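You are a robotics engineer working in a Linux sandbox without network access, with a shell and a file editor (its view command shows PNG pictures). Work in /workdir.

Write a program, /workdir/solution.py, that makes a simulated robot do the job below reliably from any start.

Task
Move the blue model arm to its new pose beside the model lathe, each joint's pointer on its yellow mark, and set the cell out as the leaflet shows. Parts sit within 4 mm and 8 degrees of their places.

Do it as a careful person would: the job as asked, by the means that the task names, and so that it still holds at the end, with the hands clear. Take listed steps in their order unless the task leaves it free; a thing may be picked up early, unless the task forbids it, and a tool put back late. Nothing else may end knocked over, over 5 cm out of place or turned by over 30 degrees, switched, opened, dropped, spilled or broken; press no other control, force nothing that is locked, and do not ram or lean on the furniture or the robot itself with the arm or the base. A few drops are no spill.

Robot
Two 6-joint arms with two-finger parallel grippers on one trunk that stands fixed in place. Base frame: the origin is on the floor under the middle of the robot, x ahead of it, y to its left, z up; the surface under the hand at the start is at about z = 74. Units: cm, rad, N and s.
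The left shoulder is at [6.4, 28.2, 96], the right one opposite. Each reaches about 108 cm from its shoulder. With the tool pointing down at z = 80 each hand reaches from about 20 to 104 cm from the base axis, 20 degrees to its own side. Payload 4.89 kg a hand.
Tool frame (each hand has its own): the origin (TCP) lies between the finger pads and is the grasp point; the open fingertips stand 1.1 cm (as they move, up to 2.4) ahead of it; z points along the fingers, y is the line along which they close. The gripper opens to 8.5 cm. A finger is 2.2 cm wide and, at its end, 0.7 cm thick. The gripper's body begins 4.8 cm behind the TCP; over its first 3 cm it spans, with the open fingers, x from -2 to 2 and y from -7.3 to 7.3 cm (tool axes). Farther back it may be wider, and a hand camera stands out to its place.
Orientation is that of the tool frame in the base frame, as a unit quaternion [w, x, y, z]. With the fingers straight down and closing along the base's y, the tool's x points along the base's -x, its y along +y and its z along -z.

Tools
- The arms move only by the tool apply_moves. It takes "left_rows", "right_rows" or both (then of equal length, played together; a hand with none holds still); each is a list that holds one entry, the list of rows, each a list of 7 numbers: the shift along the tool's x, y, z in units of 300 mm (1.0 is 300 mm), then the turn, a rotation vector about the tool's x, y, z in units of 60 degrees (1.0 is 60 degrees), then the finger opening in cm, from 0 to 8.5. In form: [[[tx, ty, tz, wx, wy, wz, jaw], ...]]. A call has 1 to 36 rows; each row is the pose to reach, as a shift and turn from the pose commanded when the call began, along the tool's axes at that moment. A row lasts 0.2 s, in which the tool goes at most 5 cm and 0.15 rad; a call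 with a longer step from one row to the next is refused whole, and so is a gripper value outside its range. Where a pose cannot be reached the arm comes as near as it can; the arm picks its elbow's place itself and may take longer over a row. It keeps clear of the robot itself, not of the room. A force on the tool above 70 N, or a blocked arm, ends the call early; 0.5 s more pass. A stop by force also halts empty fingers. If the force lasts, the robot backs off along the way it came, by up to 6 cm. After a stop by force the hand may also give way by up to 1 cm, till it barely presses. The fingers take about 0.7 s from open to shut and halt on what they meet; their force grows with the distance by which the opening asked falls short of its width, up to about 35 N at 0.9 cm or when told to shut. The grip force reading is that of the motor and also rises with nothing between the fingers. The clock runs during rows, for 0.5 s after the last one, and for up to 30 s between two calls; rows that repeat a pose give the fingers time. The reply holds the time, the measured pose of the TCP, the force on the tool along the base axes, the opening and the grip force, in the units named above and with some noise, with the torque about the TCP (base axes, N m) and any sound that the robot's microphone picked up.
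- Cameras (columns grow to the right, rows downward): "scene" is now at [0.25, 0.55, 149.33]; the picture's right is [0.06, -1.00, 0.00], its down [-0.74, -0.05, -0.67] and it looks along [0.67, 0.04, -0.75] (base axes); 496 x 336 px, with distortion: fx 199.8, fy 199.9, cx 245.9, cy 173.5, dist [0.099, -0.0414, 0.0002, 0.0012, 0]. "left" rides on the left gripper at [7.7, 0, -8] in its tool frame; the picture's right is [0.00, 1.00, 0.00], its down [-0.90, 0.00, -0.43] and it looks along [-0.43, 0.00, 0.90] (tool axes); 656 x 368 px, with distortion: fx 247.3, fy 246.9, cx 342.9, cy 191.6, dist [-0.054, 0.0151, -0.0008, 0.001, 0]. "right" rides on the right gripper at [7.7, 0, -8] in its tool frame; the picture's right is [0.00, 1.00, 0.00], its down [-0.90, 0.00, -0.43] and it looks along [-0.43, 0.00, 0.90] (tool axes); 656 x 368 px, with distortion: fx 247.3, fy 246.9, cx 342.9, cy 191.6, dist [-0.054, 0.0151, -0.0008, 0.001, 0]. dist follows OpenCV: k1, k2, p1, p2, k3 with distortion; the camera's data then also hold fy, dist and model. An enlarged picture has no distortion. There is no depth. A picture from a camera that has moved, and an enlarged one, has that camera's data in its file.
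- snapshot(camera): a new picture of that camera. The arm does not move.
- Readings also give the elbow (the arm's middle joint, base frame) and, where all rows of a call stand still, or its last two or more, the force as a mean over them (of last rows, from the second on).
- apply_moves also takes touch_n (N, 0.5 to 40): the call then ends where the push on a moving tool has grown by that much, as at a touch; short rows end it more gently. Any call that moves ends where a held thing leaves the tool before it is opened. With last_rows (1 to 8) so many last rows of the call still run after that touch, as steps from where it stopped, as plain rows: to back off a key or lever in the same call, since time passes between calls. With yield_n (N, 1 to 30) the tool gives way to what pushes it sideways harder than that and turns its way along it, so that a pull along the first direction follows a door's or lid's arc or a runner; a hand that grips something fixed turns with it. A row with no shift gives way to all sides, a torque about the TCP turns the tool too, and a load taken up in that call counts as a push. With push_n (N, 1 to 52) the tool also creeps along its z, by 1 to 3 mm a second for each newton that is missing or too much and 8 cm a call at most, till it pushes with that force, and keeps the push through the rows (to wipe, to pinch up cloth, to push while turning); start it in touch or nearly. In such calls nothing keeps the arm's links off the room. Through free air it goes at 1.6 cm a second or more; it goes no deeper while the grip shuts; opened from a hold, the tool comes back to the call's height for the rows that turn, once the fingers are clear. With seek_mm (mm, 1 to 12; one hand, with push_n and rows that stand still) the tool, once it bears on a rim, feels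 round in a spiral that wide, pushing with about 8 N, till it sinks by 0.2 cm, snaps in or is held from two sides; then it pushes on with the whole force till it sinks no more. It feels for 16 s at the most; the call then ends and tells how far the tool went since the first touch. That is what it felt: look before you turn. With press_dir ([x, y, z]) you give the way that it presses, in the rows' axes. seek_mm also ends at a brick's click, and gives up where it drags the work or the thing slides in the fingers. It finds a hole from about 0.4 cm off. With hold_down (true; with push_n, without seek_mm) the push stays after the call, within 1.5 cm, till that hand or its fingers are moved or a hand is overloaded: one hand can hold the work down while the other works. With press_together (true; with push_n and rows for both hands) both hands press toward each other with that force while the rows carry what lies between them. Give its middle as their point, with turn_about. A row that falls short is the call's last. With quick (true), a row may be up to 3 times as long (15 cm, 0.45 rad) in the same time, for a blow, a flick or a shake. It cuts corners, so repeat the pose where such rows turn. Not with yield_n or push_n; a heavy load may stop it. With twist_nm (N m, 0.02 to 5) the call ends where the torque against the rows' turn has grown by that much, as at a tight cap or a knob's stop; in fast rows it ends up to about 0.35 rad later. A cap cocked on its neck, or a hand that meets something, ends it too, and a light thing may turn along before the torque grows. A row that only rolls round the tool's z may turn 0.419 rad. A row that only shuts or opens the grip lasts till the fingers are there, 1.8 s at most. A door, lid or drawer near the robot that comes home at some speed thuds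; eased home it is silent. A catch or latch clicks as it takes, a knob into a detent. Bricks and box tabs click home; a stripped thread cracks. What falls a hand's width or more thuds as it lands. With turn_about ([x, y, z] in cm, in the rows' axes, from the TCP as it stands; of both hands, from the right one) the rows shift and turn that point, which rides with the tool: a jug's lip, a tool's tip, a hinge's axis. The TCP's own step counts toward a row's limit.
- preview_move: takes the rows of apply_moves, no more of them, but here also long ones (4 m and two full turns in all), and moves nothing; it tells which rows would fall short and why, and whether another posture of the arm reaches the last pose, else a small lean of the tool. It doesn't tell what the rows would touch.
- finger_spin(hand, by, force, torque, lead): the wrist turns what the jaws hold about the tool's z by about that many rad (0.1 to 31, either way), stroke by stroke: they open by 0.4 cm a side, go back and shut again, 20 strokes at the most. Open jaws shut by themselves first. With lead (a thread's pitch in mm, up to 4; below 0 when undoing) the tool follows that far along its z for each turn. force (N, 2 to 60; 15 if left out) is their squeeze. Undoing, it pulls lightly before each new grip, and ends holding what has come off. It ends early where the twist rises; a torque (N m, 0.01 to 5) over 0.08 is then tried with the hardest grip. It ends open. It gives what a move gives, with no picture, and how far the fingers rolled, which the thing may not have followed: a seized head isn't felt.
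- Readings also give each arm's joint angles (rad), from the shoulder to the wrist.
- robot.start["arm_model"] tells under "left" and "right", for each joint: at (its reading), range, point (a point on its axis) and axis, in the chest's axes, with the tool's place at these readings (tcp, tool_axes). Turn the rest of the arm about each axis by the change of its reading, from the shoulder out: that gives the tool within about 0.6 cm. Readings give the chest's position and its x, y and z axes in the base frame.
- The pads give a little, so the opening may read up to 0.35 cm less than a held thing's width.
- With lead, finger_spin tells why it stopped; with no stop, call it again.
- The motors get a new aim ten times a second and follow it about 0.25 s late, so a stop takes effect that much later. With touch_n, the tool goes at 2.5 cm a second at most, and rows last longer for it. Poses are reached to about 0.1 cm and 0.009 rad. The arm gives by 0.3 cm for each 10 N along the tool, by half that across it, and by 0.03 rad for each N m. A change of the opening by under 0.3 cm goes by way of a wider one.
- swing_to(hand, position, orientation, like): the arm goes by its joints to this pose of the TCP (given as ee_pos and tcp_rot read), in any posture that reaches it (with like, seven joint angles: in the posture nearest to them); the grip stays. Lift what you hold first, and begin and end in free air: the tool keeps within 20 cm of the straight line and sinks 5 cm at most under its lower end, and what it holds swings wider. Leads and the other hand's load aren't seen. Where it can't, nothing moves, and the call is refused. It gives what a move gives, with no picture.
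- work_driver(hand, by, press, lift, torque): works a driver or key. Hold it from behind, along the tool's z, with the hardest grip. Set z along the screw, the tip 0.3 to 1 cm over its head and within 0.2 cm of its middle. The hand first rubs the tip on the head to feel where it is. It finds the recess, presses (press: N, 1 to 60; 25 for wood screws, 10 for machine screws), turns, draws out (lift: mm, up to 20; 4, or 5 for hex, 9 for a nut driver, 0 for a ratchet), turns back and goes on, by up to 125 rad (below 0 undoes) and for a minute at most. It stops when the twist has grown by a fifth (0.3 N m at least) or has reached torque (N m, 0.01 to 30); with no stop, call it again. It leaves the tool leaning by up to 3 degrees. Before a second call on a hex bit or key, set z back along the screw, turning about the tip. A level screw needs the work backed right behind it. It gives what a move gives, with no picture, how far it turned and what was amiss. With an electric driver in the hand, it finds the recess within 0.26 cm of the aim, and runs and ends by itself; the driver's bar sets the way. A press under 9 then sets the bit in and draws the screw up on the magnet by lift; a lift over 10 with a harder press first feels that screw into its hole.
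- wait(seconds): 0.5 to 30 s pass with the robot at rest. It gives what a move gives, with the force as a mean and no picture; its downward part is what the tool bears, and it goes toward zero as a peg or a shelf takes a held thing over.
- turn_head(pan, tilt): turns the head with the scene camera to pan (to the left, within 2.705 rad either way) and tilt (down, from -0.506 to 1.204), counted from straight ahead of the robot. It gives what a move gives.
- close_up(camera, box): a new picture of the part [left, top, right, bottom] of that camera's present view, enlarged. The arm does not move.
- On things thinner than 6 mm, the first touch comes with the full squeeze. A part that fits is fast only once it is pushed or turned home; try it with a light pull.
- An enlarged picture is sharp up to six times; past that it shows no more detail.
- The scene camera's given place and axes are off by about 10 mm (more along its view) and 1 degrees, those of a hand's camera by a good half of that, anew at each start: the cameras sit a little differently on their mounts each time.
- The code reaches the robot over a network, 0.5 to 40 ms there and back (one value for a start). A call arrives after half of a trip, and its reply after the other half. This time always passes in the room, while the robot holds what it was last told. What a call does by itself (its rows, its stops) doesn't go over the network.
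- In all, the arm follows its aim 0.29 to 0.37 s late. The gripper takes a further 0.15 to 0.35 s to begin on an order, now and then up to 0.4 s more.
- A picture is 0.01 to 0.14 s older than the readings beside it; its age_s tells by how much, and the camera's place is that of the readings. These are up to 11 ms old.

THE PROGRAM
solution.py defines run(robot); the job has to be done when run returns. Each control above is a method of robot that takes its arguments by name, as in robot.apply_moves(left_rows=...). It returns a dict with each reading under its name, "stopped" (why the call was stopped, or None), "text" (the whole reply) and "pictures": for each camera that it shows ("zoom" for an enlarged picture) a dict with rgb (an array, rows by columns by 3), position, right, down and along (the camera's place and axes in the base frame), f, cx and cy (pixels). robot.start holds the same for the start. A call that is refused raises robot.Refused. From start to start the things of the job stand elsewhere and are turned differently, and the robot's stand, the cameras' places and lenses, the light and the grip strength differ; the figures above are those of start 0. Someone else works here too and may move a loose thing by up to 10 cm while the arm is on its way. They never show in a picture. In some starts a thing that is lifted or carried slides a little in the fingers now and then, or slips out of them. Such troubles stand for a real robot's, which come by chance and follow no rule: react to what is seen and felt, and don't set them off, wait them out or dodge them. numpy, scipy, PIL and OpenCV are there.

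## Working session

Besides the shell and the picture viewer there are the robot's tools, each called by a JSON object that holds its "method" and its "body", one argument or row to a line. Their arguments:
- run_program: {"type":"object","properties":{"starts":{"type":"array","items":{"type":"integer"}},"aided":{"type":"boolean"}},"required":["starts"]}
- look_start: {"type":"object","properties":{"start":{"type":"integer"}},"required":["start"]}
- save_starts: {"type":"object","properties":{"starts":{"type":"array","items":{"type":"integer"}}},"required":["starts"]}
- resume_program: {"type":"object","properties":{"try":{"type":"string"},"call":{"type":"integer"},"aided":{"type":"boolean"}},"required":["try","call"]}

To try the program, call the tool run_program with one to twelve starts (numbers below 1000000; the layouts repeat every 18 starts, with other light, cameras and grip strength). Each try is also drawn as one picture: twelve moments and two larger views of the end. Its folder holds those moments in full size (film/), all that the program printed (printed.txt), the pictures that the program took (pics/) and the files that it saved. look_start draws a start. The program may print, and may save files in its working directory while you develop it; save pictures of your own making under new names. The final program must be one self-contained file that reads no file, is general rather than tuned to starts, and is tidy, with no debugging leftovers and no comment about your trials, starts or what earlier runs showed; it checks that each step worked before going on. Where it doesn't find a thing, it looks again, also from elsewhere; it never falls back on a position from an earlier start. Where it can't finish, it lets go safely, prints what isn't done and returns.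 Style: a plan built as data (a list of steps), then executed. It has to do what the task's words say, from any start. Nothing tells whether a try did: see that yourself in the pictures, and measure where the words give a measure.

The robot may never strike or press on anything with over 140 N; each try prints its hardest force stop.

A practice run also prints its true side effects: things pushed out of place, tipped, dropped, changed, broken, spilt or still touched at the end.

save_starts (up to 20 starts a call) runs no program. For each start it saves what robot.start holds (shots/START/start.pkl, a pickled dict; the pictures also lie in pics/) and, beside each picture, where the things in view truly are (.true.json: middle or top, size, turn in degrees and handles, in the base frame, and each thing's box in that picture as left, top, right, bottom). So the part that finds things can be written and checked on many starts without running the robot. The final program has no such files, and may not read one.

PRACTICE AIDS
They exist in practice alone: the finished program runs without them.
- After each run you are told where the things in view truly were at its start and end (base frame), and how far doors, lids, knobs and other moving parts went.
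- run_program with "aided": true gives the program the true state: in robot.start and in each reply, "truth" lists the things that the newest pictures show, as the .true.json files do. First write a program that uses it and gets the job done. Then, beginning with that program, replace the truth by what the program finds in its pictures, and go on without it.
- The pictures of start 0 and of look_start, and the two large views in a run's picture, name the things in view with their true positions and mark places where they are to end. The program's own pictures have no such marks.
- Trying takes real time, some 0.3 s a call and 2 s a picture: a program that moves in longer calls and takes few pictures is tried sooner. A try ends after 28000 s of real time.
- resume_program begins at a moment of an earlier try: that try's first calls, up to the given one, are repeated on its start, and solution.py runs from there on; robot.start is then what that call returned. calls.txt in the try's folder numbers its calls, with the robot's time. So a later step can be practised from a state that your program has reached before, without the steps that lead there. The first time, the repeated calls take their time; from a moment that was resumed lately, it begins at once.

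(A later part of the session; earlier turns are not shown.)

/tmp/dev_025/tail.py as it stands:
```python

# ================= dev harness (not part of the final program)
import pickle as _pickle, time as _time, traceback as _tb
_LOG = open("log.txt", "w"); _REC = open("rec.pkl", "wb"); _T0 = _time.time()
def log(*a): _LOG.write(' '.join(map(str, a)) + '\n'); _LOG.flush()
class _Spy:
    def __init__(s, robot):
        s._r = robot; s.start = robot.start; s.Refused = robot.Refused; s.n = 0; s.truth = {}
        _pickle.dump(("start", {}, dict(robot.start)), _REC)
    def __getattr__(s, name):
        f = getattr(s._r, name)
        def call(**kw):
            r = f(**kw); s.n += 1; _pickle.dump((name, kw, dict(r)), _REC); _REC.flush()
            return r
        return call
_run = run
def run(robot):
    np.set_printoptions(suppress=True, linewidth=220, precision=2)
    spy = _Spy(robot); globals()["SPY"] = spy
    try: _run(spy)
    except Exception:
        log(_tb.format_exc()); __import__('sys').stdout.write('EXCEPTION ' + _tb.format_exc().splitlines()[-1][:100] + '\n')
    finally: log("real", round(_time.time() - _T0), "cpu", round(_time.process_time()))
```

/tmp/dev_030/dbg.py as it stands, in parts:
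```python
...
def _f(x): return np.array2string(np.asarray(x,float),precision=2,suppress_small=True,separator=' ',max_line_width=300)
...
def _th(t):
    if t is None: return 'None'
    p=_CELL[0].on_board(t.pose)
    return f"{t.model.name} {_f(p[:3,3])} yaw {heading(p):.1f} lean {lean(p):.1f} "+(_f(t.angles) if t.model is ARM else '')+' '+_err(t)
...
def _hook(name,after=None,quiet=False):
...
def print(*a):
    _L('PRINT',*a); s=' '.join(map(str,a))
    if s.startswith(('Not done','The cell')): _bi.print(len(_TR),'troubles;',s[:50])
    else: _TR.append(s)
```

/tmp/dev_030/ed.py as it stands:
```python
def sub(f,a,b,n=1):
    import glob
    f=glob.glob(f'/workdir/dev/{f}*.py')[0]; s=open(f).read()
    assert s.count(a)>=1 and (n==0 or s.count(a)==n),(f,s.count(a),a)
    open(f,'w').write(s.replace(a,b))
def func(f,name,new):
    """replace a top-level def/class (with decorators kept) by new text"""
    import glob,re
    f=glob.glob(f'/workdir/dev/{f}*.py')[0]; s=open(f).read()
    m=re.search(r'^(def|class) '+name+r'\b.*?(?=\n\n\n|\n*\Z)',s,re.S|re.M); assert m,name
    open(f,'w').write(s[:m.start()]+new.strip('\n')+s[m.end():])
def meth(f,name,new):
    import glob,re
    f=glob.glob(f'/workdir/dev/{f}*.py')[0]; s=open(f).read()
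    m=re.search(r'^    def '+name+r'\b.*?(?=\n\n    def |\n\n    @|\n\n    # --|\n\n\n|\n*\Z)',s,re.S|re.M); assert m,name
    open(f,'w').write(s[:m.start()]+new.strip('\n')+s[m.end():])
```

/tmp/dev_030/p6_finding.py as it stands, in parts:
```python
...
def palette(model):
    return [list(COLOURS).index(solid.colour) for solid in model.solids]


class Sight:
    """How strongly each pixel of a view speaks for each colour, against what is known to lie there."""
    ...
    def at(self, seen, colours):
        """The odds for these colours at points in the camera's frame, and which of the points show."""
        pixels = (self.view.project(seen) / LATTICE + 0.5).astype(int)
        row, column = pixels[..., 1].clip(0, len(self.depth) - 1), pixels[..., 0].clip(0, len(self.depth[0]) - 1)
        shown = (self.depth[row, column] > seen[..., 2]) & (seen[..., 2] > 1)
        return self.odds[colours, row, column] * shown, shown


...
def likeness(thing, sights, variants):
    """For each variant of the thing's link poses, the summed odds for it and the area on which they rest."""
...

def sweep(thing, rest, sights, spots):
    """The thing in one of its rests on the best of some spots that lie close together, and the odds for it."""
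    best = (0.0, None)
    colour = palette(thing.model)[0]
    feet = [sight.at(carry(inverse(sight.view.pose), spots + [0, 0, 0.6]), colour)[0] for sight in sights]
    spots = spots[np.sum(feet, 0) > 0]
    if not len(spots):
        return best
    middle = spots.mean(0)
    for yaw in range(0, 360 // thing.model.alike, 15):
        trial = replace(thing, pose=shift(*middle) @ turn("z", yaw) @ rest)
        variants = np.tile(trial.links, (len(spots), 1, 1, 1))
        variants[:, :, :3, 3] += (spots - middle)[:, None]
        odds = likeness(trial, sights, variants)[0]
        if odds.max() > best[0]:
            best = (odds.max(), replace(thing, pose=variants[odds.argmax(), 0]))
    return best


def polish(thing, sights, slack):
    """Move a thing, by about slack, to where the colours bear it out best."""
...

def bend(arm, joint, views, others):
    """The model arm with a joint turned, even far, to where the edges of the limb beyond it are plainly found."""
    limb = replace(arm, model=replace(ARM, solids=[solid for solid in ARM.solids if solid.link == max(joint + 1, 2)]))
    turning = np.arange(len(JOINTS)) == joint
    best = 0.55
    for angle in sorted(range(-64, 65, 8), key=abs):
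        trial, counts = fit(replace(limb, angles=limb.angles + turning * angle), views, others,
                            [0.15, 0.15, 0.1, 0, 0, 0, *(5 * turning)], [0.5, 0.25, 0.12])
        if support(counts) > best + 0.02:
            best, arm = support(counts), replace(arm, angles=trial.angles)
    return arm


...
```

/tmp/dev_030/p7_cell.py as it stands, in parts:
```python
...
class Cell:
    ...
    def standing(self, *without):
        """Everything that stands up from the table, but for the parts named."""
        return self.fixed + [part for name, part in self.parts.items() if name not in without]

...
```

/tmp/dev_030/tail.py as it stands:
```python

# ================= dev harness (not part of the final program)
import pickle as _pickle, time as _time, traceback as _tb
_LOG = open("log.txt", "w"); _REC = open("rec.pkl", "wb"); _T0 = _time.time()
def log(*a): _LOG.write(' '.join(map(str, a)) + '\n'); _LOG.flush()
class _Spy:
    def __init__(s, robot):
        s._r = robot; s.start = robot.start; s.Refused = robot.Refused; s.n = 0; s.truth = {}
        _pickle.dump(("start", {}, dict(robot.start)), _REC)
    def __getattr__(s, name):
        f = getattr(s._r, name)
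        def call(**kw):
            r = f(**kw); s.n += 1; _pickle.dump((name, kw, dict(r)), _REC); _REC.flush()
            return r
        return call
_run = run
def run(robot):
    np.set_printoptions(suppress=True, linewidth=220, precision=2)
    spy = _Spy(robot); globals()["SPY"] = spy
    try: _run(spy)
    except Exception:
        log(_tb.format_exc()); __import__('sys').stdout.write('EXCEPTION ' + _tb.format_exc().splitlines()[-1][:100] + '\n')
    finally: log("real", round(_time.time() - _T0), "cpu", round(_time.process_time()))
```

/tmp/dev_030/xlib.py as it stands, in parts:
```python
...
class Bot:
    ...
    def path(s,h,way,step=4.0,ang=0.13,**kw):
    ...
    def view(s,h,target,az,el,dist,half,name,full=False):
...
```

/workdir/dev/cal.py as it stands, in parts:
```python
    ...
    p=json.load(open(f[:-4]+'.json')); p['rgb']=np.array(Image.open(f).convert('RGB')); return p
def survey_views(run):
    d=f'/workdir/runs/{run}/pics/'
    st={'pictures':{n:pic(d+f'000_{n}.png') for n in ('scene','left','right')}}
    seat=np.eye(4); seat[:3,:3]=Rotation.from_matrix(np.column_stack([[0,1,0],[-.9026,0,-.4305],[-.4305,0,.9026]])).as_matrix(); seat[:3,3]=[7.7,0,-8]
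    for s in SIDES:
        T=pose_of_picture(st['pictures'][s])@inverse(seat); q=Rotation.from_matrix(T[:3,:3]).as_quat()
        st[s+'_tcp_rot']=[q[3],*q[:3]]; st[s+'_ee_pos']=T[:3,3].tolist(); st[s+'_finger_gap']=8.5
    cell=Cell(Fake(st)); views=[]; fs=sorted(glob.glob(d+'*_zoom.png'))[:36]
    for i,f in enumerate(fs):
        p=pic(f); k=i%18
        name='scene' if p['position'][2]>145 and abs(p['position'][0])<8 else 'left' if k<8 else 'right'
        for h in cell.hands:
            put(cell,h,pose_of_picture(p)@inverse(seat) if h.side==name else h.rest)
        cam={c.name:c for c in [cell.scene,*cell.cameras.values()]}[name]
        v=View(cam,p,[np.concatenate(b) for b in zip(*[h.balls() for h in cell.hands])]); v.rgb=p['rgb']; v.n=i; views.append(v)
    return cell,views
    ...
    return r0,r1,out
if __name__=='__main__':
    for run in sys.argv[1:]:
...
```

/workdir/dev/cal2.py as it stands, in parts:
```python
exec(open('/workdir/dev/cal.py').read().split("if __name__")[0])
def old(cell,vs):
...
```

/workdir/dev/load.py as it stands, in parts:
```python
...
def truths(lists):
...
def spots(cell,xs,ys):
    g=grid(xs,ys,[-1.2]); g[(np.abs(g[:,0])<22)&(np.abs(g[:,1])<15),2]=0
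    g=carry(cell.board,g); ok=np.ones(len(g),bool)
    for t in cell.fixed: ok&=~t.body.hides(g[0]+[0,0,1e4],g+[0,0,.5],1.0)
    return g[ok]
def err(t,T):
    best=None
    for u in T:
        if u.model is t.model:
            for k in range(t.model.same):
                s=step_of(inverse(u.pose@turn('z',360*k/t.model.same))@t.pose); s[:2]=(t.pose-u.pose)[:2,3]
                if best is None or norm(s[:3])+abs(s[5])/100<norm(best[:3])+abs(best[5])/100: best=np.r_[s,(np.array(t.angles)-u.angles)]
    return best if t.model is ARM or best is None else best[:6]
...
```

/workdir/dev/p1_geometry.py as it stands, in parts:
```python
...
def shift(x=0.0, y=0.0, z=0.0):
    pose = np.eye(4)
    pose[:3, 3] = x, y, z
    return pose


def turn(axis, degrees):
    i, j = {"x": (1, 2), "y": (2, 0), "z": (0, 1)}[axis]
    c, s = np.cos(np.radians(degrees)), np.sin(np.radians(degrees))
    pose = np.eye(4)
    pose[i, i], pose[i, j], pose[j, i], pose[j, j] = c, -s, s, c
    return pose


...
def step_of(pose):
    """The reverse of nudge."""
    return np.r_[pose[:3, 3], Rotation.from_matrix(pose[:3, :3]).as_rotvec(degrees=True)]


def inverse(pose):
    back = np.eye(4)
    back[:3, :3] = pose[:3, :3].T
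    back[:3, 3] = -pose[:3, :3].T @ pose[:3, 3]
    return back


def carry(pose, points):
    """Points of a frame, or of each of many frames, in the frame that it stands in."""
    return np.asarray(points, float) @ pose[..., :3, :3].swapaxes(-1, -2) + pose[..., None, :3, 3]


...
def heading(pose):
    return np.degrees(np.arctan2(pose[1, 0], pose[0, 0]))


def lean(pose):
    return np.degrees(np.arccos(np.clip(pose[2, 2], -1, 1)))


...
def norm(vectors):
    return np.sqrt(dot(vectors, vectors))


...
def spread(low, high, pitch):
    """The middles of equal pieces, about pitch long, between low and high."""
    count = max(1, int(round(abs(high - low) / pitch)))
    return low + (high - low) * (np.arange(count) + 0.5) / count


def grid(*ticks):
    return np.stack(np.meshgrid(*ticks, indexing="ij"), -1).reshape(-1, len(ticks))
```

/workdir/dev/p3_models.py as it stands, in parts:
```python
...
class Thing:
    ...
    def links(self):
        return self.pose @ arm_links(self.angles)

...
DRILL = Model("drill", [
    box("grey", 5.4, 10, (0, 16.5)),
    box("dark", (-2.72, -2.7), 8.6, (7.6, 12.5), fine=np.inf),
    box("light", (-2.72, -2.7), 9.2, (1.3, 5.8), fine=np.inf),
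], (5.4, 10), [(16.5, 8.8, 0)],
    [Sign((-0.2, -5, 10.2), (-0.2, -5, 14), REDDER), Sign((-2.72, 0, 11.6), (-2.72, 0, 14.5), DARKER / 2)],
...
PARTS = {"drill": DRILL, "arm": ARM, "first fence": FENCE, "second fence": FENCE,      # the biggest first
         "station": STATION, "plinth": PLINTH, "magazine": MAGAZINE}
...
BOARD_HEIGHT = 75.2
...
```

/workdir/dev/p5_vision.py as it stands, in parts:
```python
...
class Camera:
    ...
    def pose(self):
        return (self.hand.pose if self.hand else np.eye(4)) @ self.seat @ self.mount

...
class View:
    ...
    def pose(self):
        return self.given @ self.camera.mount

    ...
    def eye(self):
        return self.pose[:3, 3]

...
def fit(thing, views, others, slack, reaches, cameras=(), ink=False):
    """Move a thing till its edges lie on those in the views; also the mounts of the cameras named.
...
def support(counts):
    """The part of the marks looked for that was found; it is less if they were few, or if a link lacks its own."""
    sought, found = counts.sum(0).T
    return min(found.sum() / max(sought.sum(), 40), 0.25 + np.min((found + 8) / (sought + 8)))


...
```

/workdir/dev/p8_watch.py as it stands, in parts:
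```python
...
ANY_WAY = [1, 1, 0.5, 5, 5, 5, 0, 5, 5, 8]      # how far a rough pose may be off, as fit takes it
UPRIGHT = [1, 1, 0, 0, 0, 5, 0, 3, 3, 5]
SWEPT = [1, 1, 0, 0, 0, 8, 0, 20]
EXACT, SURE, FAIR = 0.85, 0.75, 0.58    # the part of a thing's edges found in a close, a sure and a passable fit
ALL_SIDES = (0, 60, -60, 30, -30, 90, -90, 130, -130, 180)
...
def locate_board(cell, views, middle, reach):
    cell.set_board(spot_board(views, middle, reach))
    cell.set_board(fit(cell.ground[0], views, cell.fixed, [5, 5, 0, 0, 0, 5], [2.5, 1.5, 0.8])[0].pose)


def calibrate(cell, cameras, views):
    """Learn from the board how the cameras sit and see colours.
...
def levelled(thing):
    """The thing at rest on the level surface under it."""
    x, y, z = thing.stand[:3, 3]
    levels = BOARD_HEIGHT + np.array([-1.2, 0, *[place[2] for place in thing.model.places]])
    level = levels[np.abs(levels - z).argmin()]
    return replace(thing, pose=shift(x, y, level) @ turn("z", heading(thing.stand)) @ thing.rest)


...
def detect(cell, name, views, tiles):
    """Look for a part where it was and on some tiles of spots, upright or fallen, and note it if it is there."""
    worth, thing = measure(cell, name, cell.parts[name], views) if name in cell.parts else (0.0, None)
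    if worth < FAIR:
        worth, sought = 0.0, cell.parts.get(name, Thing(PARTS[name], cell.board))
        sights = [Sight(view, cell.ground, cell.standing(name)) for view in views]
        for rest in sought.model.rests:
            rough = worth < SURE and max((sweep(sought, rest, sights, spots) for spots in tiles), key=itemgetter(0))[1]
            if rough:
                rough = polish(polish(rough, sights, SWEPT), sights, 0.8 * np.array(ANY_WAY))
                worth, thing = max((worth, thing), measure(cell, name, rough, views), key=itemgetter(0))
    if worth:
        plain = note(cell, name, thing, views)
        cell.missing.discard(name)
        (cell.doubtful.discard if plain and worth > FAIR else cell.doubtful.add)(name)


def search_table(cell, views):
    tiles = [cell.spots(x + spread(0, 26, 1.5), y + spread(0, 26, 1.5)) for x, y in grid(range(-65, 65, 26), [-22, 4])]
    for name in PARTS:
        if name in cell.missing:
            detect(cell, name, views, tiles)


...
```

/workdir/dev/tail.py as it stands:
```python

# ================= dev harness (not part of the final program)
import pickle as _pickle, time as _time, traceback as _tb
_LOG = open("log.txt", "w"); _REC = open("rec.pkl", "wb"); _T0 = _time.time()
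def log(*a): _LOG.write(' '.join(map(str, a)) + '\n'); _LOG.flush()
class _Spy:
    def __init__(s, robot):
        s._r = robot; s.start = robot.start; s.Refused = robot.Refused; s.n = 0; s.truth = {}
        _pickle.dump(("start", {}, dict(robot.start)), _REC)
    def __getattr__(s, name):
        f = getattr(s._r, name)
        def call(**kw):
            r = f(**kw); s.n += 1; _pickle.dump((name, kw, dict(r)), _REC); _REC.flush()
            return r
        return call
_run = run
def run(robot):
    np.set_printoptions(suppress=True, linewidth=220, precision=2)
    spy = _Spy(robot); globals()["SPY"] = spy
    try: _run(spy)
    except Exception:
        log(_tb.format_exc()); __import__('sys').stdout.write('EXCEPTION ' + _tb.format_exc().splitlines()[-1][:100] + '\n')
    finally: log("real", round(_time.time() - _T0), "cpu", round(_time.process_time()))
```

```bash
cd /workdir && cat > /tmp/stop.py <<'EOF'

STOP_AT = "plinth"
_hook('detect',lambda r,c,n,*a:n+' '+_th(c.parts.get(n))+f' missing {n in c.missing} doubtful {n in c.doubtful}')
_hook('calibrate',lambda r,c,cams,v:' '.join(_f(step_of(m.mount))+_f(m.white) for m in cams))
EOF
./build.sh dev/dbg.py /tmp/stop.py dev/tail.py
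```

```text
2158 solution.py
```

{"method": "run_program", "body": {
  "starts": [231],
  "aided": true
}}

```text
start 231: the program ran to its end; ended at 85 s after 35 calls; force stops 0; side effects: none; picture: runs/035_start231/film.png
truly, at the start (base frame, cm): model plinth middle [47.5, -30.6, 75.6], turned -161.0 degrees; model station middle [65.3, -32.1, 77.9], turned 1.0 degrees; model drilling machine middle [80.2, -25.4, 82.2], turned 1.0 degrees; model magazine middle [55.9, 36.2, 77.5], turned 17.0 degrees; model fence middle [77.8, 30.5, 79.0], turned -91.0 degrees; model fence middle [66.6, 42.1, 79.0], turned -108.0 degrees; blue model arm middle [65.5, 15.2, 76.3], turned -78.0 degrees; model forearm middle [65.2, 16.3, 87.9], turned to 60.0 degrees (shut -75.0, open 60.0); model upper arm middle [64.8, 18.4, 86.9], turned to -30.0 degrees (shut -60.0, open 75.0); model wrist middle [66.4, 10.7, 84.0], turned to 15.0 degrees (shut -90.0, open 90.0); model turret middle [65.5, 15.2, 80.3], turned to 0.0 degrees (shut -165.0, open 165.0)
truly, at the end (base frame, cm): model plinth middle [47.5, -30.6, 75.6], turned -161.0 degrees; model station middle [65.3, -32.1, 77.9], turned 1.0 degrees; model drilling machine middle [80.2, -25.4, 82.2], turned 1.0 degrees; model magazine middle [55.9, 36.2, 77.5], turned 17.0 degrees; model fence middle [77.8, 30.5, 79.0], turned -91.0 degrees; model fence middle [66.6, 42.1, 79.0], turned -108.0 degrees; blue model arm middle [65.5, 15.2, 76.3], turned -78.0 degrees
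truly, parts that move: model forearm turns from -75 (shut) to 60 (open) degrees: 60 at the start, 60 to 60 on the way, 60 at the end; model upper arm turns from -60 (shut) to 75 (open) degrees: -30 at the start, -30 to -30 on the way, -30 at the end; model wrist turns from -90 (shut) to 90 (open) degrees: 15 at the start, 15 to 15 on the way, 15 at the end; model turret turns from -165 (shut) to 165 (open) degrees: 0 at the start, 0 to 0 on the way, 0 at the end
```

```bash
cd /workdir && cp dev/final_v2.py solution.py; cut -c1-220 runs/035_start231/log.txt | head -120
```

```text
   0 t   0.0 c    1  === STEP find the board
   0 t   0.0 c    1  > survey
  35 t  84.6 c    3    > calibrate
  35 t  84.6 c    6    < calibrate [ 0.08 -0.07 -1.75 -0.94 -0.88  0.86][5.14 5.02 4.89] [ 0.31 -0.43 -0.15 -0.06 -0.15 -0.44][5.08 5.04 4.95] [-0.17 -0.15 -0.83 -0.2   0.2   0.31][5.11 5.06 4.96]
  35 t  84.6 c    6    > detect drill
  35 t  84.6 c   12      < credit False sup 0.36 n 743 fill [1274.35  781.21]
  35 t  84.6 c   12      < credit False sup 0.40 n 745 fill [1343.08  787.15]
  35 t  84.6 c   13      < credit True sup 0.41 n 685 fill [1233.8   728.77]
  35 t  84.6 c   13      < credit True sup 0.42 n 682 fill [1241.37  730.91]
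  35 t  84.6 c   13      < credit False sup 0.38 n 697 fill [1245.27  732.77]
  35 t  84.6 c   14      < credit False sup 0.37 n 654 fill [1172.2   693.99]
  35 t  84.6 c   14      < credit False sup 0.32 n 738 fill [1208.68  773.28]
  35 t  84.6 c   15      < credit False sup 0.36 n 754 fill [1303.66  781.66]
  35 t  84.6 c   15      < credit True sup 0.76 n 771 fill [1401.88  796.63]
  35 t  84.6 c   15    < detect drill drill [30.34 16.24 -1.2 ] yaw 91.0 lean 0.0  ERR [0.03 0.04 0.   0.04] true tilt 0 missing False doubtful False
  35 t  84.6 c   15    > detect arm
  35 t  84.6 c   27      < credit True sup 0.58 n 2098 fill [1040.75  633.26]
  35 t  84.6 c   27      < credit True sup 0.73 n 2112 fill [1046.33  638.85]
  35 t  84.6 c   28      < credit True sup 0.68 n 2101 fill [1008.36  630.63]
  35 t  84.6 c   29      < credit True sup 0.74 n 2117 fill [1044.66  636.2 ]
  35 t  84.6 c   30      < credit True sup 0.75 n 2114 fill [1043.6  636.8]
  35 t  84.6 c   32      < credit True sup 0.53 n 1812 fill [643.68 471.  ]
  35 t  84.6 c   32    < detect arm arm [-10.23   1.49   0.  ] yaw 12.0 lean 0.0 [  0.   -29.75  59.9   15.74] ERR [-0.03  0.01  0.   -0.04] true tilt 0 trueJ [nan nan nan nan] missing False doubtful False
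  35 t  84.6 c   32    > detect first fence
  35 t  84.6 c   35      < credit True sup 0.74 n 1417 fill [352.27 213.43]
  35 t  84.6 c   35      < credit True sup 0.74 n 1418 fill [355.11 214.29]
  35 t  84.6 c   36      < credit True sup 0.74 n 1415 fill [351.49 213.39]
  35 t  84.6 c   36      < credit True sup 0.74 n 1417 fill [353.   213.26]
  35 t  84.6 c   37      < credit True sup 0.75 n 1417 fill [352.97 213.24]
  35 t  84.6 c   38      < credit True sup 0.75 n 1418 fill [351.25 213.28]
  35 t  84.6 c   40      < credit False sup 0.29 n 887 fill [ 92.33 136.54]
  35 t  84.6 c   40      < credit False sup 0.33 n 882 fill [ 83.92 140.9 ]
  35 t  84.6 c   41      < credit False sup 0.29 n 887 fill [101.99 137.24]
  35 t  84.6 c   41      < credit False sup 0.38 n 836 fill [ 94.76 134.85]
  35 t  84.6 c   42      < credit False sup 0.38 n 889 fill [118.39 126.77]
  35 t  84.6 c   43      < credit False sup 0.39 n 922 fill [123.1  126.07]
  35 t  84.6 c   45      < credit False sup 0.36 n 954 fill [ 68.42 143.83]
  35 t  84.6 c   46      < credit False sup 0.36 n 949 fill [ 60.98 143.93]
  35 t  84.6 c   46      < credit False sup 0.34 n 945 fill [138.2  118.52]
  35 t  84.6 c   46      < credit False sup 0.33 n 958 fill [139.64 118.49]
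  35 t  84.6 c   47      < credit False sup 0.37 n 1037 fill [138.75 115.  ]
  35 t  84.6 c   48      < credit False sup 0.34 n 1085 fill [161.5  116.33]
  35 t  84.6 c   50      < credit True sup 0.57 n 1063 fill [171.   129.31]
  35 t  84.6 c   50      < credit True sup 0.54 n 1062 fill [172.65 128.89]
  35 t  84.6 c   51      < credit True sup 0.51 n 1047 fill [175.99 126.93]
  35 t  84.6 c   51      < credit True sup 0.53 n 1023 fill [167.17 126.5 ]
  35 t  84.6 c   52      < credit True sup 0.59 n 1035 fill [160.06 126.57]
  35 t  84.6 c   52      < credit True sup 0.61 n 1061 fill [173.39 129.1 ]
  35 t  84.6 c   54      < credit False sup 0.35 n 1411 fill [194.93 193.05]
  35 t  84.6 c   55      < credit False sup 0.36 n 1412 fill [193.68 194.44]
  35 t  84.6 c   55      < credit False sup 0.38 n 1409 fill [195.44 193.71]
  35 t  84.6 c   55      < credit True sup 0.41 n 1374 fill [197.71 193.59]
  35 t  84.6 c   56      < credit True sup 0.51 n 1394 fill [185.56 191.74]
  35 t  84.6 c   57      < credit True sup 0.47 n 1359 fill [189.51 188.13]
  35 t  84.6 c   57      < credit True sup 0.50 n 1393 fill [190.87 192.08]
  35 t  84.6 c   58      < credit True sup 0.49 n 1395 fill [189.05 192.1 ]
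  35 t  84.6 c   58      < credit True sup 0.49 n 1395 fill [189.38 192.09]
  35 t  84.6 c   58    < detect first fence fence [-25.55  13.85  -1.2 ] yaw 178.9 lean 0.0  ERR [ 0.03  0.03  0.   -0.08] true tilt 0 missing False doubtful False
  35 t  84.6 c   58    > detect second fence
  35 t  84.6 c   61      < credit True sup 0.76 n 1034 fill [299.67 163.3 ]
  35 t  84.6 c   62      < credit True sup 0.76 n 1034 fill [298.7  162.82]
  35 t  84.6 c   62    < detect second fence fence [-37.09   2.65  -1.2 ] yaw 162.0 lean 0.0  ERR [ 0.02 -0.03  0.    0.02] true tilt 0 missing False doubtful False
  35 t  84.6 c   62    > detect station
  35 t  84.6 c   66      < credit True sup 0.83 n 1219 fill [391.27 212.04]
  35 t  84.6 c   66      < credit True sup 0.83 n 1219 fill [391.28 212.05]
  35 t  84.6 c   66    < detect station station [37.04  1.33 -1.2 ] yaw 91.5 lean 0.0  ERR [0.02 0.04 0.   0.56] true tilt 0 missing False doubtful False
  35 t  84.6 c   66    > detect plinth
  35 t  84.6 c   69      < credit True sup 0.83 n 498 fill [287.61 151.7 ]
  35 t  84.6 c   70      < credit True sup 0.82 n 498 fill [287.62 151.71]
  35 t  84.6 c   70    < detect plinth plinth [ 35.57 -16.47  -1.2 ] yaw -71.0 lean 0.0  ERR [0.02 0.01 0.   0.02] true tilt 0 missing False doubtful False
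  35 t  84.6 c   70    > detect magazine
  35 t  84.6 c   72      < credit True sup 0.79 n 1388 fill [157.98  94.72]
  35 t  84.6 c   73      < credit True sup 0.79 n 1387 fill [157.93  94.69]
  35 t  84.6 c   73    < detect magazine magazine [-31.23  -8.07  -1.2 ] yaw 106.5 lean 0.0  ERR [ 0.01  0.    0.   -0.48] true tilt 0 missing False doubtful False
  35 t  84.6 c   73  < survey 
      drill drill [30.34 16.24 -1.2 ] yaw 91.0 lean 0.0  ERR [0.03 0.04 0.   0.04] true tilt 0
      arm arm [-10.23   1.49   0.  ] yaw 12.0 lean 0.0 [  0.   -29.75  59.9   15.74] ERR [-0.03  0.01  0.   -0.04] true tilt 0 trueJ [nan nan nan nan]
      first fence fence [-25.55  13.85  -1.2 ] yaw 178.9 lean 0.0  ERR [ 0.03  0.03  0.   -0.08] true tilt 0
      second fence fence [-37.09   2.65  -1.2 ] yaw 162.0 lean 0.0  ERR [ 0.02 -0.03  0.    0.02] true tilt 0
      station station [37.04  1.33 -1.2 ] yaw 91.5 lean 0.0  ERR [0.02 0.04 0.   0.56] true tilt 0
      plinth plinth [ 35.57 -16.47  -1.2 ] yaw -71.0 lean 0.0  ERR [0.02 0.01 0.   0.02] true tilt 0
      magazine magazine [-31.23  -8.07  -1.2 ] yaw 106.5 lean 0.0  ERR [ 0.01  0.    0.   -0.48] true tilt 0
      board [63.99  4.98 75.2 ] -89.99 missing set() doubtful set()
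real 134 cpu 73
```

```bash
cd /workdir && python3 - <<'EOF'
s=open('dev/cal.py').read()
s=s.replace("def survey_views(run):","def survey_views(run,count=36):").replace("fs=sorted(glob.glob(d+'*_zoom.png'))[:36]","fs=sorted(glob.glob(d+'*_zoom.png'),key=lambda f:int(os.path.basename(f).split('_')[0]))[:count]")
s=s.replace("'left' if k<8 else 'right'","'left' if since<7 else 'right'\n        since=0 if name=='scene' else since+1").replace("views=[]; fs=","views=[]; since=0; fs=")
s=s.replace("if __name__","""def ready(run,count=18):
    cell,views=survey_views(run,count); cams=[cell.scene,*cell.cameras.values()]
    locate_board(cell,views[:1],np.array([70,0,BOARD_HEIGHT]),28); calibrate(cell,cams,views[1:18])
    return cell,[views[i:i+17] for i in range(1,len(views),17)]
def show(cell):
    for n,p in cell.parts.items(): print('   ',n,p.pose[:3,3].round(1),round(heading(p.pose)),round(lean(p.pose)),'doubtful'*(n in cell.doubtful))
    print('    missing',cell.missing,flush=True)
if __name__""")
open('dev/cal.py','w').write(s)
EOF
cat > /tmp/c5.py <<'EOF'
exec(open('/workdir/dev/cal.py').read().split("if __name__")[0])
cell,tours=ready('034_start231',69); print([len(t) for t in tours])
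_d=detect; skip=[True]
def detect(c,n,*a):
    if not (n=='drill' and skip[0]): _d(c,n,*a)
for i,t in enumerate(tours):
    skip[0]=i<2; search_table(cell,t); print('tour',i); show(cell)
EOF
cat > /tmp/c6.py <<'EOF'
exec(open('/workdir/dev/cal.py').read().split("if __name__")[0])
cell,tours=ready('034_start231',69)
true=shift(80.2,-25.4,74)@turn('z',1)
for views in tours:
    sights=[Sight(v,cell.ground,cell.fixed) for v in views]
    r=sweep(Thing(DRILL,cell.board),np.eye(4),sights,cell.spots(13+spread(0,26,1.5),4+spread(0,26,1.5)))[1]
    a=polish(r,sights,SWEPT); b=polish(a,sights,.8*np.array(ANY_WAY))
    for n,t in (('true',Thing(DRILL,true)),('sweep',r),('polish',a),('polish2',b)):
        print(n,step_of(inverse(true)@t.pose).round(1),likeness(t,sights,t.links[None])[:,0].round(),[round(support(fit(levelled(t),views,cell.fixed,UPRIGHT,re)[1]),2) for re in ([.2,.12],[.5,.3,.2,.12],[1,.6,.3,.2,.12],[1.5,1,.6,.3,.2,.12])],flush=True)
EOF
(OMP_NUM_THREADS=1 python3 /tmp/c5.py > /tmp/o5.txt 2>&1 &  OMP_NUM_THREADS=1 python3 /tmp/c6.py > /tmp/o6.txt 2>&1; wait); cat /tmp/o5.txt /tmp/o6.txt
```

```text
[17, 17, 17, 17]
tour 0
    arm [65.5 15.1 75.2] -78 0 
    first fence [77.8 30.4 74. ] 88 0 
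    second fence [66.7 41.9 74. ] 71 0 
    missing {'station', 'magazine', 'plinth', 'drill'}
tour 1
    arm [65.5 15.1 75.2] -78 0 
    first fence [77.8 30.4 74. ] 88 0 
    second fence [66.7 41.9 74. ] 71 0 
    missing {'station', 'magazine', 'plinth', 'drill'}
tour 2
    arm [65.5 15.1 75.2] -78 0 
    first fence [77.8 30.4 74. ] 88 0 
    second fence [66.7 41.9 74. ] 71 0 
    drill [ 80.2 -25.5  74. ] 1 0 
    station [ 65.3 -32.2  74. ] 2 0 
    plinth [ 47.5 -30.7  74. ] -161 0 
    magazine [56.  36.2 74. ] -166 0 
    missing set()
tour 3
    arm [65.5 15.1 75.2] -78 0 
    first fence [77.8 30.4 74. ] 88 0 
    second fence [66.7 41.9 74. ] 71 0 
    drill [ 80.2 -25.5  74. ] 1 0 
    station [ 65.3 -32.2  74. ] 2 0 
    plinth [ 47.5 -30.7  74. ] -161 0 
    magazine [56.  36.2 74. ] -166 0 
    missing set()
true [0. 0. 0. 0. 0. 0.] [1393.  793.] [np.float64(0.72), np.float64(0.73), np.float64(0.73), np.float64(0.73)]
sweep [ 0.8 -0.3  0.   0.   0.  -1. ] [1258.  775.] [np.float64(0.36), np.float64(0.5), np.float64(0.73), np.float64(0.73)]
polish [-0.1  0.   0.   0.   0.   0.6] [1401.  792.] [np.float64(0.73), np.float64(0.73), np.float64(0.73), np.float64(0.73)]
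polish2 [ 0.8 -0.4 -0.7 -2.8 -7.7  1.8] [1253.  741.] [np.float64(0.36), np.float64(0.43), np.float64(0.73), np.float64(0.73)]
true [0. 0. 0. 0. 0. 0.] [1355.  803.] [np.float64(0.71), np.float64(0.71), np.float64(0.71), np.float64(0.71)]
sweep [ 0.8 -0.3  0.   0.   0.  14. ] [1239.  803.] [np.float64(0.26), np.float64(0.33), np.float64(0.46), np.float64(0.72)]
polish [-0.1 -0.   0.   0.   0.  -2.3] [1368.  794.] [np.float64(0.71), np.float64(0.71), np.float64(0.71), np.float64(0.71)]
polish2 [ 0.9 -0.4 -0.7 -2.9 -6.6 -5. ] [1251.  748.] [np.float64(0.24), np.float64(0.61), np.float64(0.72), np.float64(0.72)]
true [0. 0. 0. 0. 0. 0.] [1382.  797.] [np.float64(0.73), np.float64(0.73), np.float64(0.73), np.float64(0.73)]
sweep [ 0.8 -0.3  0.   0.   0.  14. ] [1208.  768.] [np.float64(0.28), np.float64(0.34), np.float64(0.74), np.float64(0.74)]
polish [-0.  -0.1  0.   0.   0.  -0.7] [1386.  794.] [np.float64(0.72), np.float64(0.73), np.float64(0.73), np.float64(0.73)]
polish2 [ 0.6 -0.7 -0.7 -3.1 -5.1 -2.7] [1273.  742.] [np.float64(0.23), np.float64(0.72), np.float64(0.72), np.float64(0.72)]
true [0. 0. 0. 0. 0. 0.] [1326.  751.] [np.float64(0.71), np.float64(0.72), np.float64(0.72), np.float64(0.72)]
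sweep [ 0.8 -0.3  0.   0.   0.  -1. ] [1194.  723.] [np.float64(0.38), np.float64(0.71), np.float64(0.71), np.float64(0.71)]
polish [ 0.   0.1  0.   0.   0.  -1.9] [1328.  745.] [np.float64(0.71), np.float64(0.71), np.float64(0.71), np.float64(0.71)]
polish2 [ 0.8 -0.4 -0.6 -2.6 -8.1 -0.1] [1201.  702.] [np.float64(0.39), np.float64(0.71), np.float64(0.72), np.float64(0.72)]
```

```bash
cd /workdir && cp dev/p6_finding.py /tmp/p6_old.py && cp dev/p8_watch.py /tmp/p8_old.py && python3 - <<'EOF'
exec(open('/workdir/dev/ed.py').read())
func('p6','sweep','''
def sweep(thing, rest, sights, spots):
    """The odds for a thing in one of its rests, and its pose, in each turn on some spots that lie close together."""
    colour = palette(thing.model)[0]
    feet = [sight.at(carry(inverse(sight.view.pose), spots + [0, 0, 0.6]), colour)[0] for sight in sights]
    spots = spots[np.sum(feet, 0) > 0]
    for yaw in range(0, 360 // thing.model.alike, 15) if len(spots) else ():
        trial = replace(thing, pose=shift(*spots.mean(0)) @ turn("z", yaw) @ rest)
        variants = np.tile(trial.links, (len(spots), 1, 1, 1))
        variants[:, :, :3, 3] += (spots - spots.mean(0))[:, None]
        yield from zip(likeness(trial, sights, variants)[0], variants[:, 0])
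''')
sub('p6','''def bend(''','''def guesses(thing, rest, sights, tiles):
    """The thing in one of its rests at the few places where the colours speak most for it, the best first."""
    swept = [one for spots in tiles for one in sweep(thing, rest, sights, spots) if one[0] > 0]
    least = 0.4 * max((odds for odds, _ in swept), default=0)
    for _ in range(5):
        odds, best = max(swept, key=itemgetter(0), default=(0, None))
        if odds <= least:
            return
        level = polish(replace(thing, pose=best), sights, [1, 1, 0, 0, 0, 8, 0, 20])
        tilted = polish(level, sights, [0.8, 0.8, 0.4, 4, 4, 4, 0, 4, 4, 6.4])
        yield max(level, tilted, key=lambda one: likeness(one, sights, one.links[None])[0, 0])
        swept = [(odds, pose) for odds, pose in swept if norm((pose - best)[:3, 3]) > 6]


def bend(''')
sub('p8','SWEPT = [1, 1, 0, 0, 0, 8, 0, 20]\n','')
sub('p8','''        for rest in sought.model.rests:
            rough = worth < SURE and max((sweep(sought, rest, sights, spots) for spots in tiles), key=itemgetter(0))[1]
            if rough:
                rough = polish(polish(rough, sights, SWEPT), sights, 0.8 * np.array(ANY_WAY))
                worth, thing = max((worth, thing), measure(cell, name, rough, views), key=itemgetter(0))
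''','''        for rest in sought.model.rests:
            for rough in guesses(sought, rest, sights, tiles) if worth < SURE else ():
                worth, thing = max((worth, thing), measure(cell, name, rough, views), key=itemgetter(0))
                if worth > GOOD:
                    break
''')
sub('p8','EXACT, SURE, FAIR = 0.85, 0.75, 0.58    # the part of a thing\'s edges found in a close, a sure and a passable fit',
 'EXACT, SURE, GOOD, FAIR = 0.85, 0.75, 0.66, 0.58    # the part of a thing\'s edges that fits of these grades find')
sub('p8','''    for name in PARTS:
        if name in cell.missing:
            detect(cell, name, views, tiles)''','''    for name in PARTS:
        if name in cell.missing | cell.doubtful:
            detect(cell, name, views, tiles)''')
EOF
cat > dev/bench.py <<'EOF'
exec(open('/workdir/dev/cal.py').read().split("if __name__")[0])
run=sys.argv[1]; skip=sys.argv[2].split(',') if len(sys.argv)>2 else []
k=int(run.split('start')[1])%18
T=truths([json.load(open(f))['things'] for f in glob.glob(f'/workdir/shots/{k}/pics/*.true.json')])
cell,tours=ready(run); views=tours[0]
_m=measure; W={}
def measure(c,n,r,v):
    w,t=_m(c,n,r,v); e=None if t is None else err(t,T)
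    good=t is not None and e is not None and norm(e[:2])<.6 and (lean(t.pose)<20)
    W.setdefault(n,[]).append(f"{w:.2f}"+('' if good or not w else '!')); return w,t
_d=detect
def detect(c,n,*a):
    if n.split()[-1] not in skip: _d(c,n,*a)
t=time.process_time(); search_table(cell,views); bad=[]
for n,p in cell.parts.items():
    e=err(p,T)
    if e is None or norm(e[:2])>.6 or abs(e[5])>5: bad.append((n,None if e is None else e[:6].round(1).tolist(),n in cell.doubtful))
print(run[4:],f'{time.process_time()-t:.0f}s',' | '.join(n[:3]+' '+' '.join(w) for n,w in W.items()),'MISSING %s'%(m,) if (m:=[n for n in cell.missing if n.split()[-1] not in skip]) else '','BAD %s'%bad if bad else '',flush=True)
EOF
(ls runs | grep -E '^03[234]' | sort -r | OMP_NUM_THREADS=1 xargs -P 2 -n 1 python3 dev/bench.py > /tmp/b1.txt 2>&1; echo done >> /tmp/b1.txt) & sleep 560; cat /tmp/b1.txt
```

```text
start232 78s dri 0.66 | arm 0.62 | fir 0.67 0.00 0.46! 0.40! | sec 0.71 0.44! 0.42! | sta 0.45 0.00 | pli 0.63 | mag 0.75  
start233 82s dri 0.77 | arm 0.66 | fir 0.70 0.00 0.00 0.54! 0.47! | sec 0.72 0.00 0.54! 0.52! | sta 0.55 | pli 0.93 | mag 0.74  
start230 66s dri 0.80 | arm 0.68 | fir 0.75 0.51! 0.49! | sec 0.77 | sta 0.51 | pli 0.63 | mag 0.84  
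start231 82s dri 0.73 | arm 0.60 | fir 0.67 0.00 0.56! 0.48! | sec 0.75 0.56! 0.52! | sta 0.83 | pli 0.83 | mag 0.74  
start229 55s dri 0.78 | arm 0.70 | fir 0.76 | sec 0.67 0.49! 0.50! | sta 0.91 | pli 0.73 | mag 0.82  
start228 75s dri 0.80 | arm 0.59 | fir 0.69 0.45! 0.52! | sec 0.61 0.45! 0.42! | sta 0.58 0.00 | pli 0.78 | mag 0.68  
start227 66s dri 0.66 | arm 0.62 | fir 0.72 0.00 0.00 0.44! 0.57! | sec 0.82 | sta 0.44 | pli 0.79 | mag 0.72  
start226 66s dri 0.59 | arm 0.62 | fir 0.73 0.00 0.00 0.53! 0.48! | sec 0.75 | sta 0.72 | pli 0.72 | mag 0.79  
start225 77s dri 0.58 | arm 0.62 | fir 0.67 0.00 0.00 0.48! 0.46! | sec 0.70 0.50! 0.46! | sta 0.51 | pli 0.74 | mag 0.79  
start224 69s dri 0.65 | arm 0.63 | fir 0.77 | sec 0.72 0.52! 0.48! | sta 0.48 | pli 0.50 | mag 0.81  
start223 91s dri 0.84 | arm 0.68 | fir 0.72 0.00 0.41! 0.41! | sec 0.59 0.41! 0.45! | sta 0.61 0.00 | pli 0.85 | mag 0.69  
start222 76s dri 0.80 | arm 0.60 | fir 0.68 0.00 0.00 0.50! 0.42! | sec 0.71 0.49! 0.45! | sta 0.81 | pli 0.78 | mag 0.76  
```

```bash
cd /workdir; for i in $(seq 56); do grep -q '^done' /tmp/b1.txt && break; sleep 10; done; tail -n +13 /tmp/b1.txt; pgrep -fc dev/bench.py; cmp solution.py dev/final_v2.py && echo "solution.py = v2"
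```

```text
start221 99s dri 0.88 | arm 0.66 | fir 0.68 0.00 0.00 0.46! 0.47! | sec 0.70 0.00 0.48! 0.47! | sta 0.92 | pli 0.88 | mag 0.64  
start220 96s dri 0.80 | arm 0.64 | fir 0.65 0.66 0.48! 0.47! 0.43! 0.41! | sec 0.65 0.48! 0.43! | sta 0.93 | pli 0.84 | mag 0.73  
start219 60s dri 0.77 | arm 0.76 | fir 0.70 0.54! 0.45! | sec 0.80 | sta 0.55 0.00 | pli 0.79 | mag 0.84  
start218 81s dri 0.80 | arm 0.59 | fir 0.61 0.62 0.42! 0.47! 0.45! 0.41! | sec 0.61 0.47! 0.41! | sta 0.92 | pli 0.80 | mag 0.72  
start217 84s dri 0.78 | arm 0.60 | fir 0.65 0.63 0.00 0.48! 0.53! 0.45! 0.46! | sec 0.63 0.50! 0.46! | sta 0.85 | pli 0.84 | mag 0.60  
start216 84s dri 0.75 | arm 0.58 | fir 0.68 0.00 0.00 0.51! 0.49! | sec 0.64 0.44! 0.42! | sta 0.61 0.00 | pli 0.79 | mag 0.66  
start215 60s dri 0.78 | arm 0.66 | fir 0.72 0.00 0.00 0.50! 0.49! | sec 0.76 | sta 0.52 | pli 0.75 | mag 0.71  
start214 50s dri 0.68 | arm 0.67 | fir 0.77 | sec 0.83 | sta 0.60 0.00 | pli 0.62 | mag 0.77  
start213 76s dri 0.79 | arm 0.69 | fir 0.74 0.00 0.58! 0.54! | sec 0.80 | sta 0.90 | pli 0.78 | mag 0.75  
start212 87s dri 0.76 | arm 0.64 | fir 0.72 0.47! 0.46! | sec 0.71 0.47! 0.46! | sta 0.56 | pli 0.86 | mag 0.81  
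start211 44s dri 0.75 | arm 0.70 | fir 0.80 | sec 0.76 | sta 0.80 | pli 0.75 | mag 0.79  
start210 50s dri 0.82 | arm 0.66 | fir 0.76 | sec 0.73 0.51! 0.44! | sta 0.62 0.00 | pli 0.83 | mag 0.78  
start209 69s dri 0.87 | arm 0.70 | fir 0.72 0.00 0.00 0.47! 0.49! | sec 0.71 0.57! 0.51! | sta 0.62 | pli 0.86 | mag 0.71  
start208 48s dri 0.84 | arm 0.73 | fir 0.72 0.00 0.50! 0.50! | sec 0.78 | sta 0.88 | pli 0.91 | mag 0.75  
start207 75s dri 0.70 | arm 0.67 | fir 0.72 0.40! 0.00 0.43! 0.43! | sec 0.74 0.59! 0.47! | sta 0.53 | pli 0.73 | mag 0.82  
start206 67s dri 0.82 | arm 0.65 | fir 0.74 0.49! 0.50! | sec 0.69 0.57! 0.50! | sta 0.61 | pli 0.84 | mag 0.69  
start204 63s dri 0.86 | arm 0.57 | fir 0.73 0.47! 0.48! | sec 0.80 | sta 0.91 | pli 0.87 | mag 0.72  
start205 88s dri 0.79 | arm 0.70 | fir 0.65 0.65 0.00 0.41! 0.45! 0.41! 0.47! | sec 0.67 0.43! 0.47! | sta 0.58 0.00 | pli 0.89 | mag 0.75  
start203 68s dri 0.85 | arm 0.63 | fir 0.66 0.00 0.00 0.43! 0.41! | sec 0.74 0.00 0.44! 0.00 | sta 0.90 | pli 0.89 | mag 0.75  
start202 58s dri 0.91 | arm 0.60 | fir 0.68 0.47! 0.46! | sec 0.68 0.47! 0.41! | sta 0.94 | pli 0.80 | mag 0.75  
start200 51s dri 0.89 | arm 0.69 | fir 0.75 | sec 0.75 0.54! 0.49! | sta 0.00 0.93 | pli 0.89 | mag 0.82  
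start201 73s dri 0.85 | arm 0.73 | fir 0.71 0.48! 0.49! | sec 0.66 0.46! 0.43! | sta 0.51 0.00 | pli 0.80 | mag 0.84  
start199 59s dri 0.83 | arm 0.65 | fir 0.75 | sec 0.68 0.51! 0.48! | sta 0.88 | pli 0.82 | mag 0.78  
start198 72s dri 0.66 | arm 0.70 | fir 0.81 | sec 0.74 0.00 0.55! 0.56! | sta 0.57 0.00 | pli 0.68 | mag 0.83  
done
0
solution.py = v2
```

```bash
cd /workdir && cat > /tmp/c7.py <<'EOF'
exec(open('/workdir/dev/cal.py').read().split("if __name__")[0])
run=sys.argv[1]; k=int(run.split('start')[1])%18
T=truths([json.load(open(f))['things'] for f in glob.glob(f'/workdir/shots/{k}/pics/*.true.json')])
cell,tours=ready(run); views=tours[0]
tiles=[cell.spots(x+spread(0,26,1.5),y+spread(0,26,1.5)) for x,y in grid(range(-65,65,26),[-22,4])]
for t in T:
    n=[n for n in PARTS if PARTS[n] is t.model and n not in cell.parts][0]; cell.parts[n]=t
for n in ('drill','station','plinth'):
    true=cell.parts.pop(n); others=cell.standing(); sights=[Sight(v,cell.ground,others) for v in views]
    r=next(guesses(true,np.eye(4),sights,tiles)); w,t=measure(cell,n,r,views)
    ways=[round(float(support(fit(replace(true,pose=true.pose@turn('z',360*k/true.model.alike)),views,others,UPRIGHT,[.5,.3,.2,.12])[1])),2) for k in range(true.model.alike)]
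    print(run[4:],n,'rough',step_of(inverse(true.pose)@r.pose).round(1),f'-> {w:.2f}',None if t is None else step_of(inverse(true.pose)@t.pose).round(1),'from truth',ways,flush=True)
    cell.parts[n]=true
EOF
echo 034_start232 034_start227 034_start224 034_start225 032_start200 034_start226 | OMP_NUM_THREADS=1 xargs -P 2 -n 1 python3 /tmp/c7.py | sort -k2,2
```

```text
start200 drill rough [0.2 0.1 0.  0.  0.  1.2] -> 0.89 [ 0.1  0.   0.   0.   0.  -0.1] from truth [0.9, 0.9]
start224 drill rough [-0.1 -0.1  0.   0.   0.  -0.9] -> 0.65 [-0.1 -0.1  0.   0.   0.   0.3] from truth [0.64, 0.64]
start225 drill rough [ 0.  -0.3  0.   0.   0.  -4.1] -> 0.58 [ 0.1 -0.2  0.   0.   0.   0.3] from truth [0.47, 0.47]
start226 drill rough [ -0.    0.3   0.    0.    0.  177.3] -> 0.59 [ -0.2   0.1   0.    0.    0.  179.1] from truth [0.6, 0.6]
start227 drill rough [  -0.3    0.2    0.    -0.    -0.  -176.4] -> 0.66 [  -0.     0.1    0.    -0.    -0.  -179.2] from truth [0.54, 0.54]
start232 drill rough [ 0.2 -0.1  0.   0.   0.  -4.1] -> 0.66 [0.1 0.  0.  0.  0.  0.4] from truth [0.66, 0.66]
start200 plinth rough [  0.1  -0.1   0.    0.    0.  -88.7] -> 0.89 [  0.1  -0.1   0.   -0.   -0.  -90.4] from truth [0.89, 0.89, 0.89, 0.89]
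start224 plinth rough [  0.2  -0.   -0.2  -2.4  -1.2 -90.5] -> 0.50 [  0.1  -0.1   0.   -0.   -0.  -90.2] from truth [0.5, 0.5, 0.5, 0.5]
start225 plinth rough [ -0.1  -0.2   0.1  -5.6  -2.3 -88.4] -> 0.74 [ -0.1  -0.1   0.   -0.   -0.  -90.7] from truth [0.74, 0.75, 0.75, 0.75]
start226 plinth rough [-0.2  0.1 -0.1  0.8  3.9 89.4] -> 0.73 [-0.   0.1  0.   0.   0.  90.9] from truth [0.68, 0.68, 0.68, 0.68]
start227 plinth rough [-0.2 -0.1  0.   0.   0.  -1. ] -> 0.79 [-0.1 -0.1  0.   0.   0.  -0.5] from truth [0.79, 0.79, 0.79, 0.79]
start232 plinth rough [-0.   0.1  0.   0.   0.  -0.1] -> 0.63 [0.1 0.1 0.  0.  0.  0.1] from truth [0.63, 0.63, 0.63, 0.63]
start200 station rough [0.1 0.  0.  0.  0.  0.4] -> 0.93 [ 0.1 -0.   0.   0.   0.  -0. ] from truth [0.93, 0.66]
start224 station rough [   0.2   -0.1   -0.2    3.5   -2.3 -179.9] -> 0.47 [   0.    -0.1    0.    -0.    -0.  -179.5] from truth [0.64, 0.48]
start225 station rough [ -0.3   0.2   0.    0.    0.  176.7] -> 0.51 [ -0.3   0.1   0.    0.    0.  179.6] from truth [0.72, 0.51]
start226 station rough [ 0.2  0.   0.   0.   0.  -2.7] -> 0.72 [ 0.1 -0.   0.   0.   0.  -0.8] from truth [0.72, 0.51]
start227 station rough [  0.1   0.1   0.    0.    0.  176.3] -> 0.44 [  0.2   0.    0.    0.    0.  179.6] from truth [0.67, 0.45]
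start232 station rough [ -0.    0.1   0.    0.    0.  178.3] -> 0.45 [ -0.1   0.    0.    0.    0.  179.5] from truth [0.68, 0.45]
```

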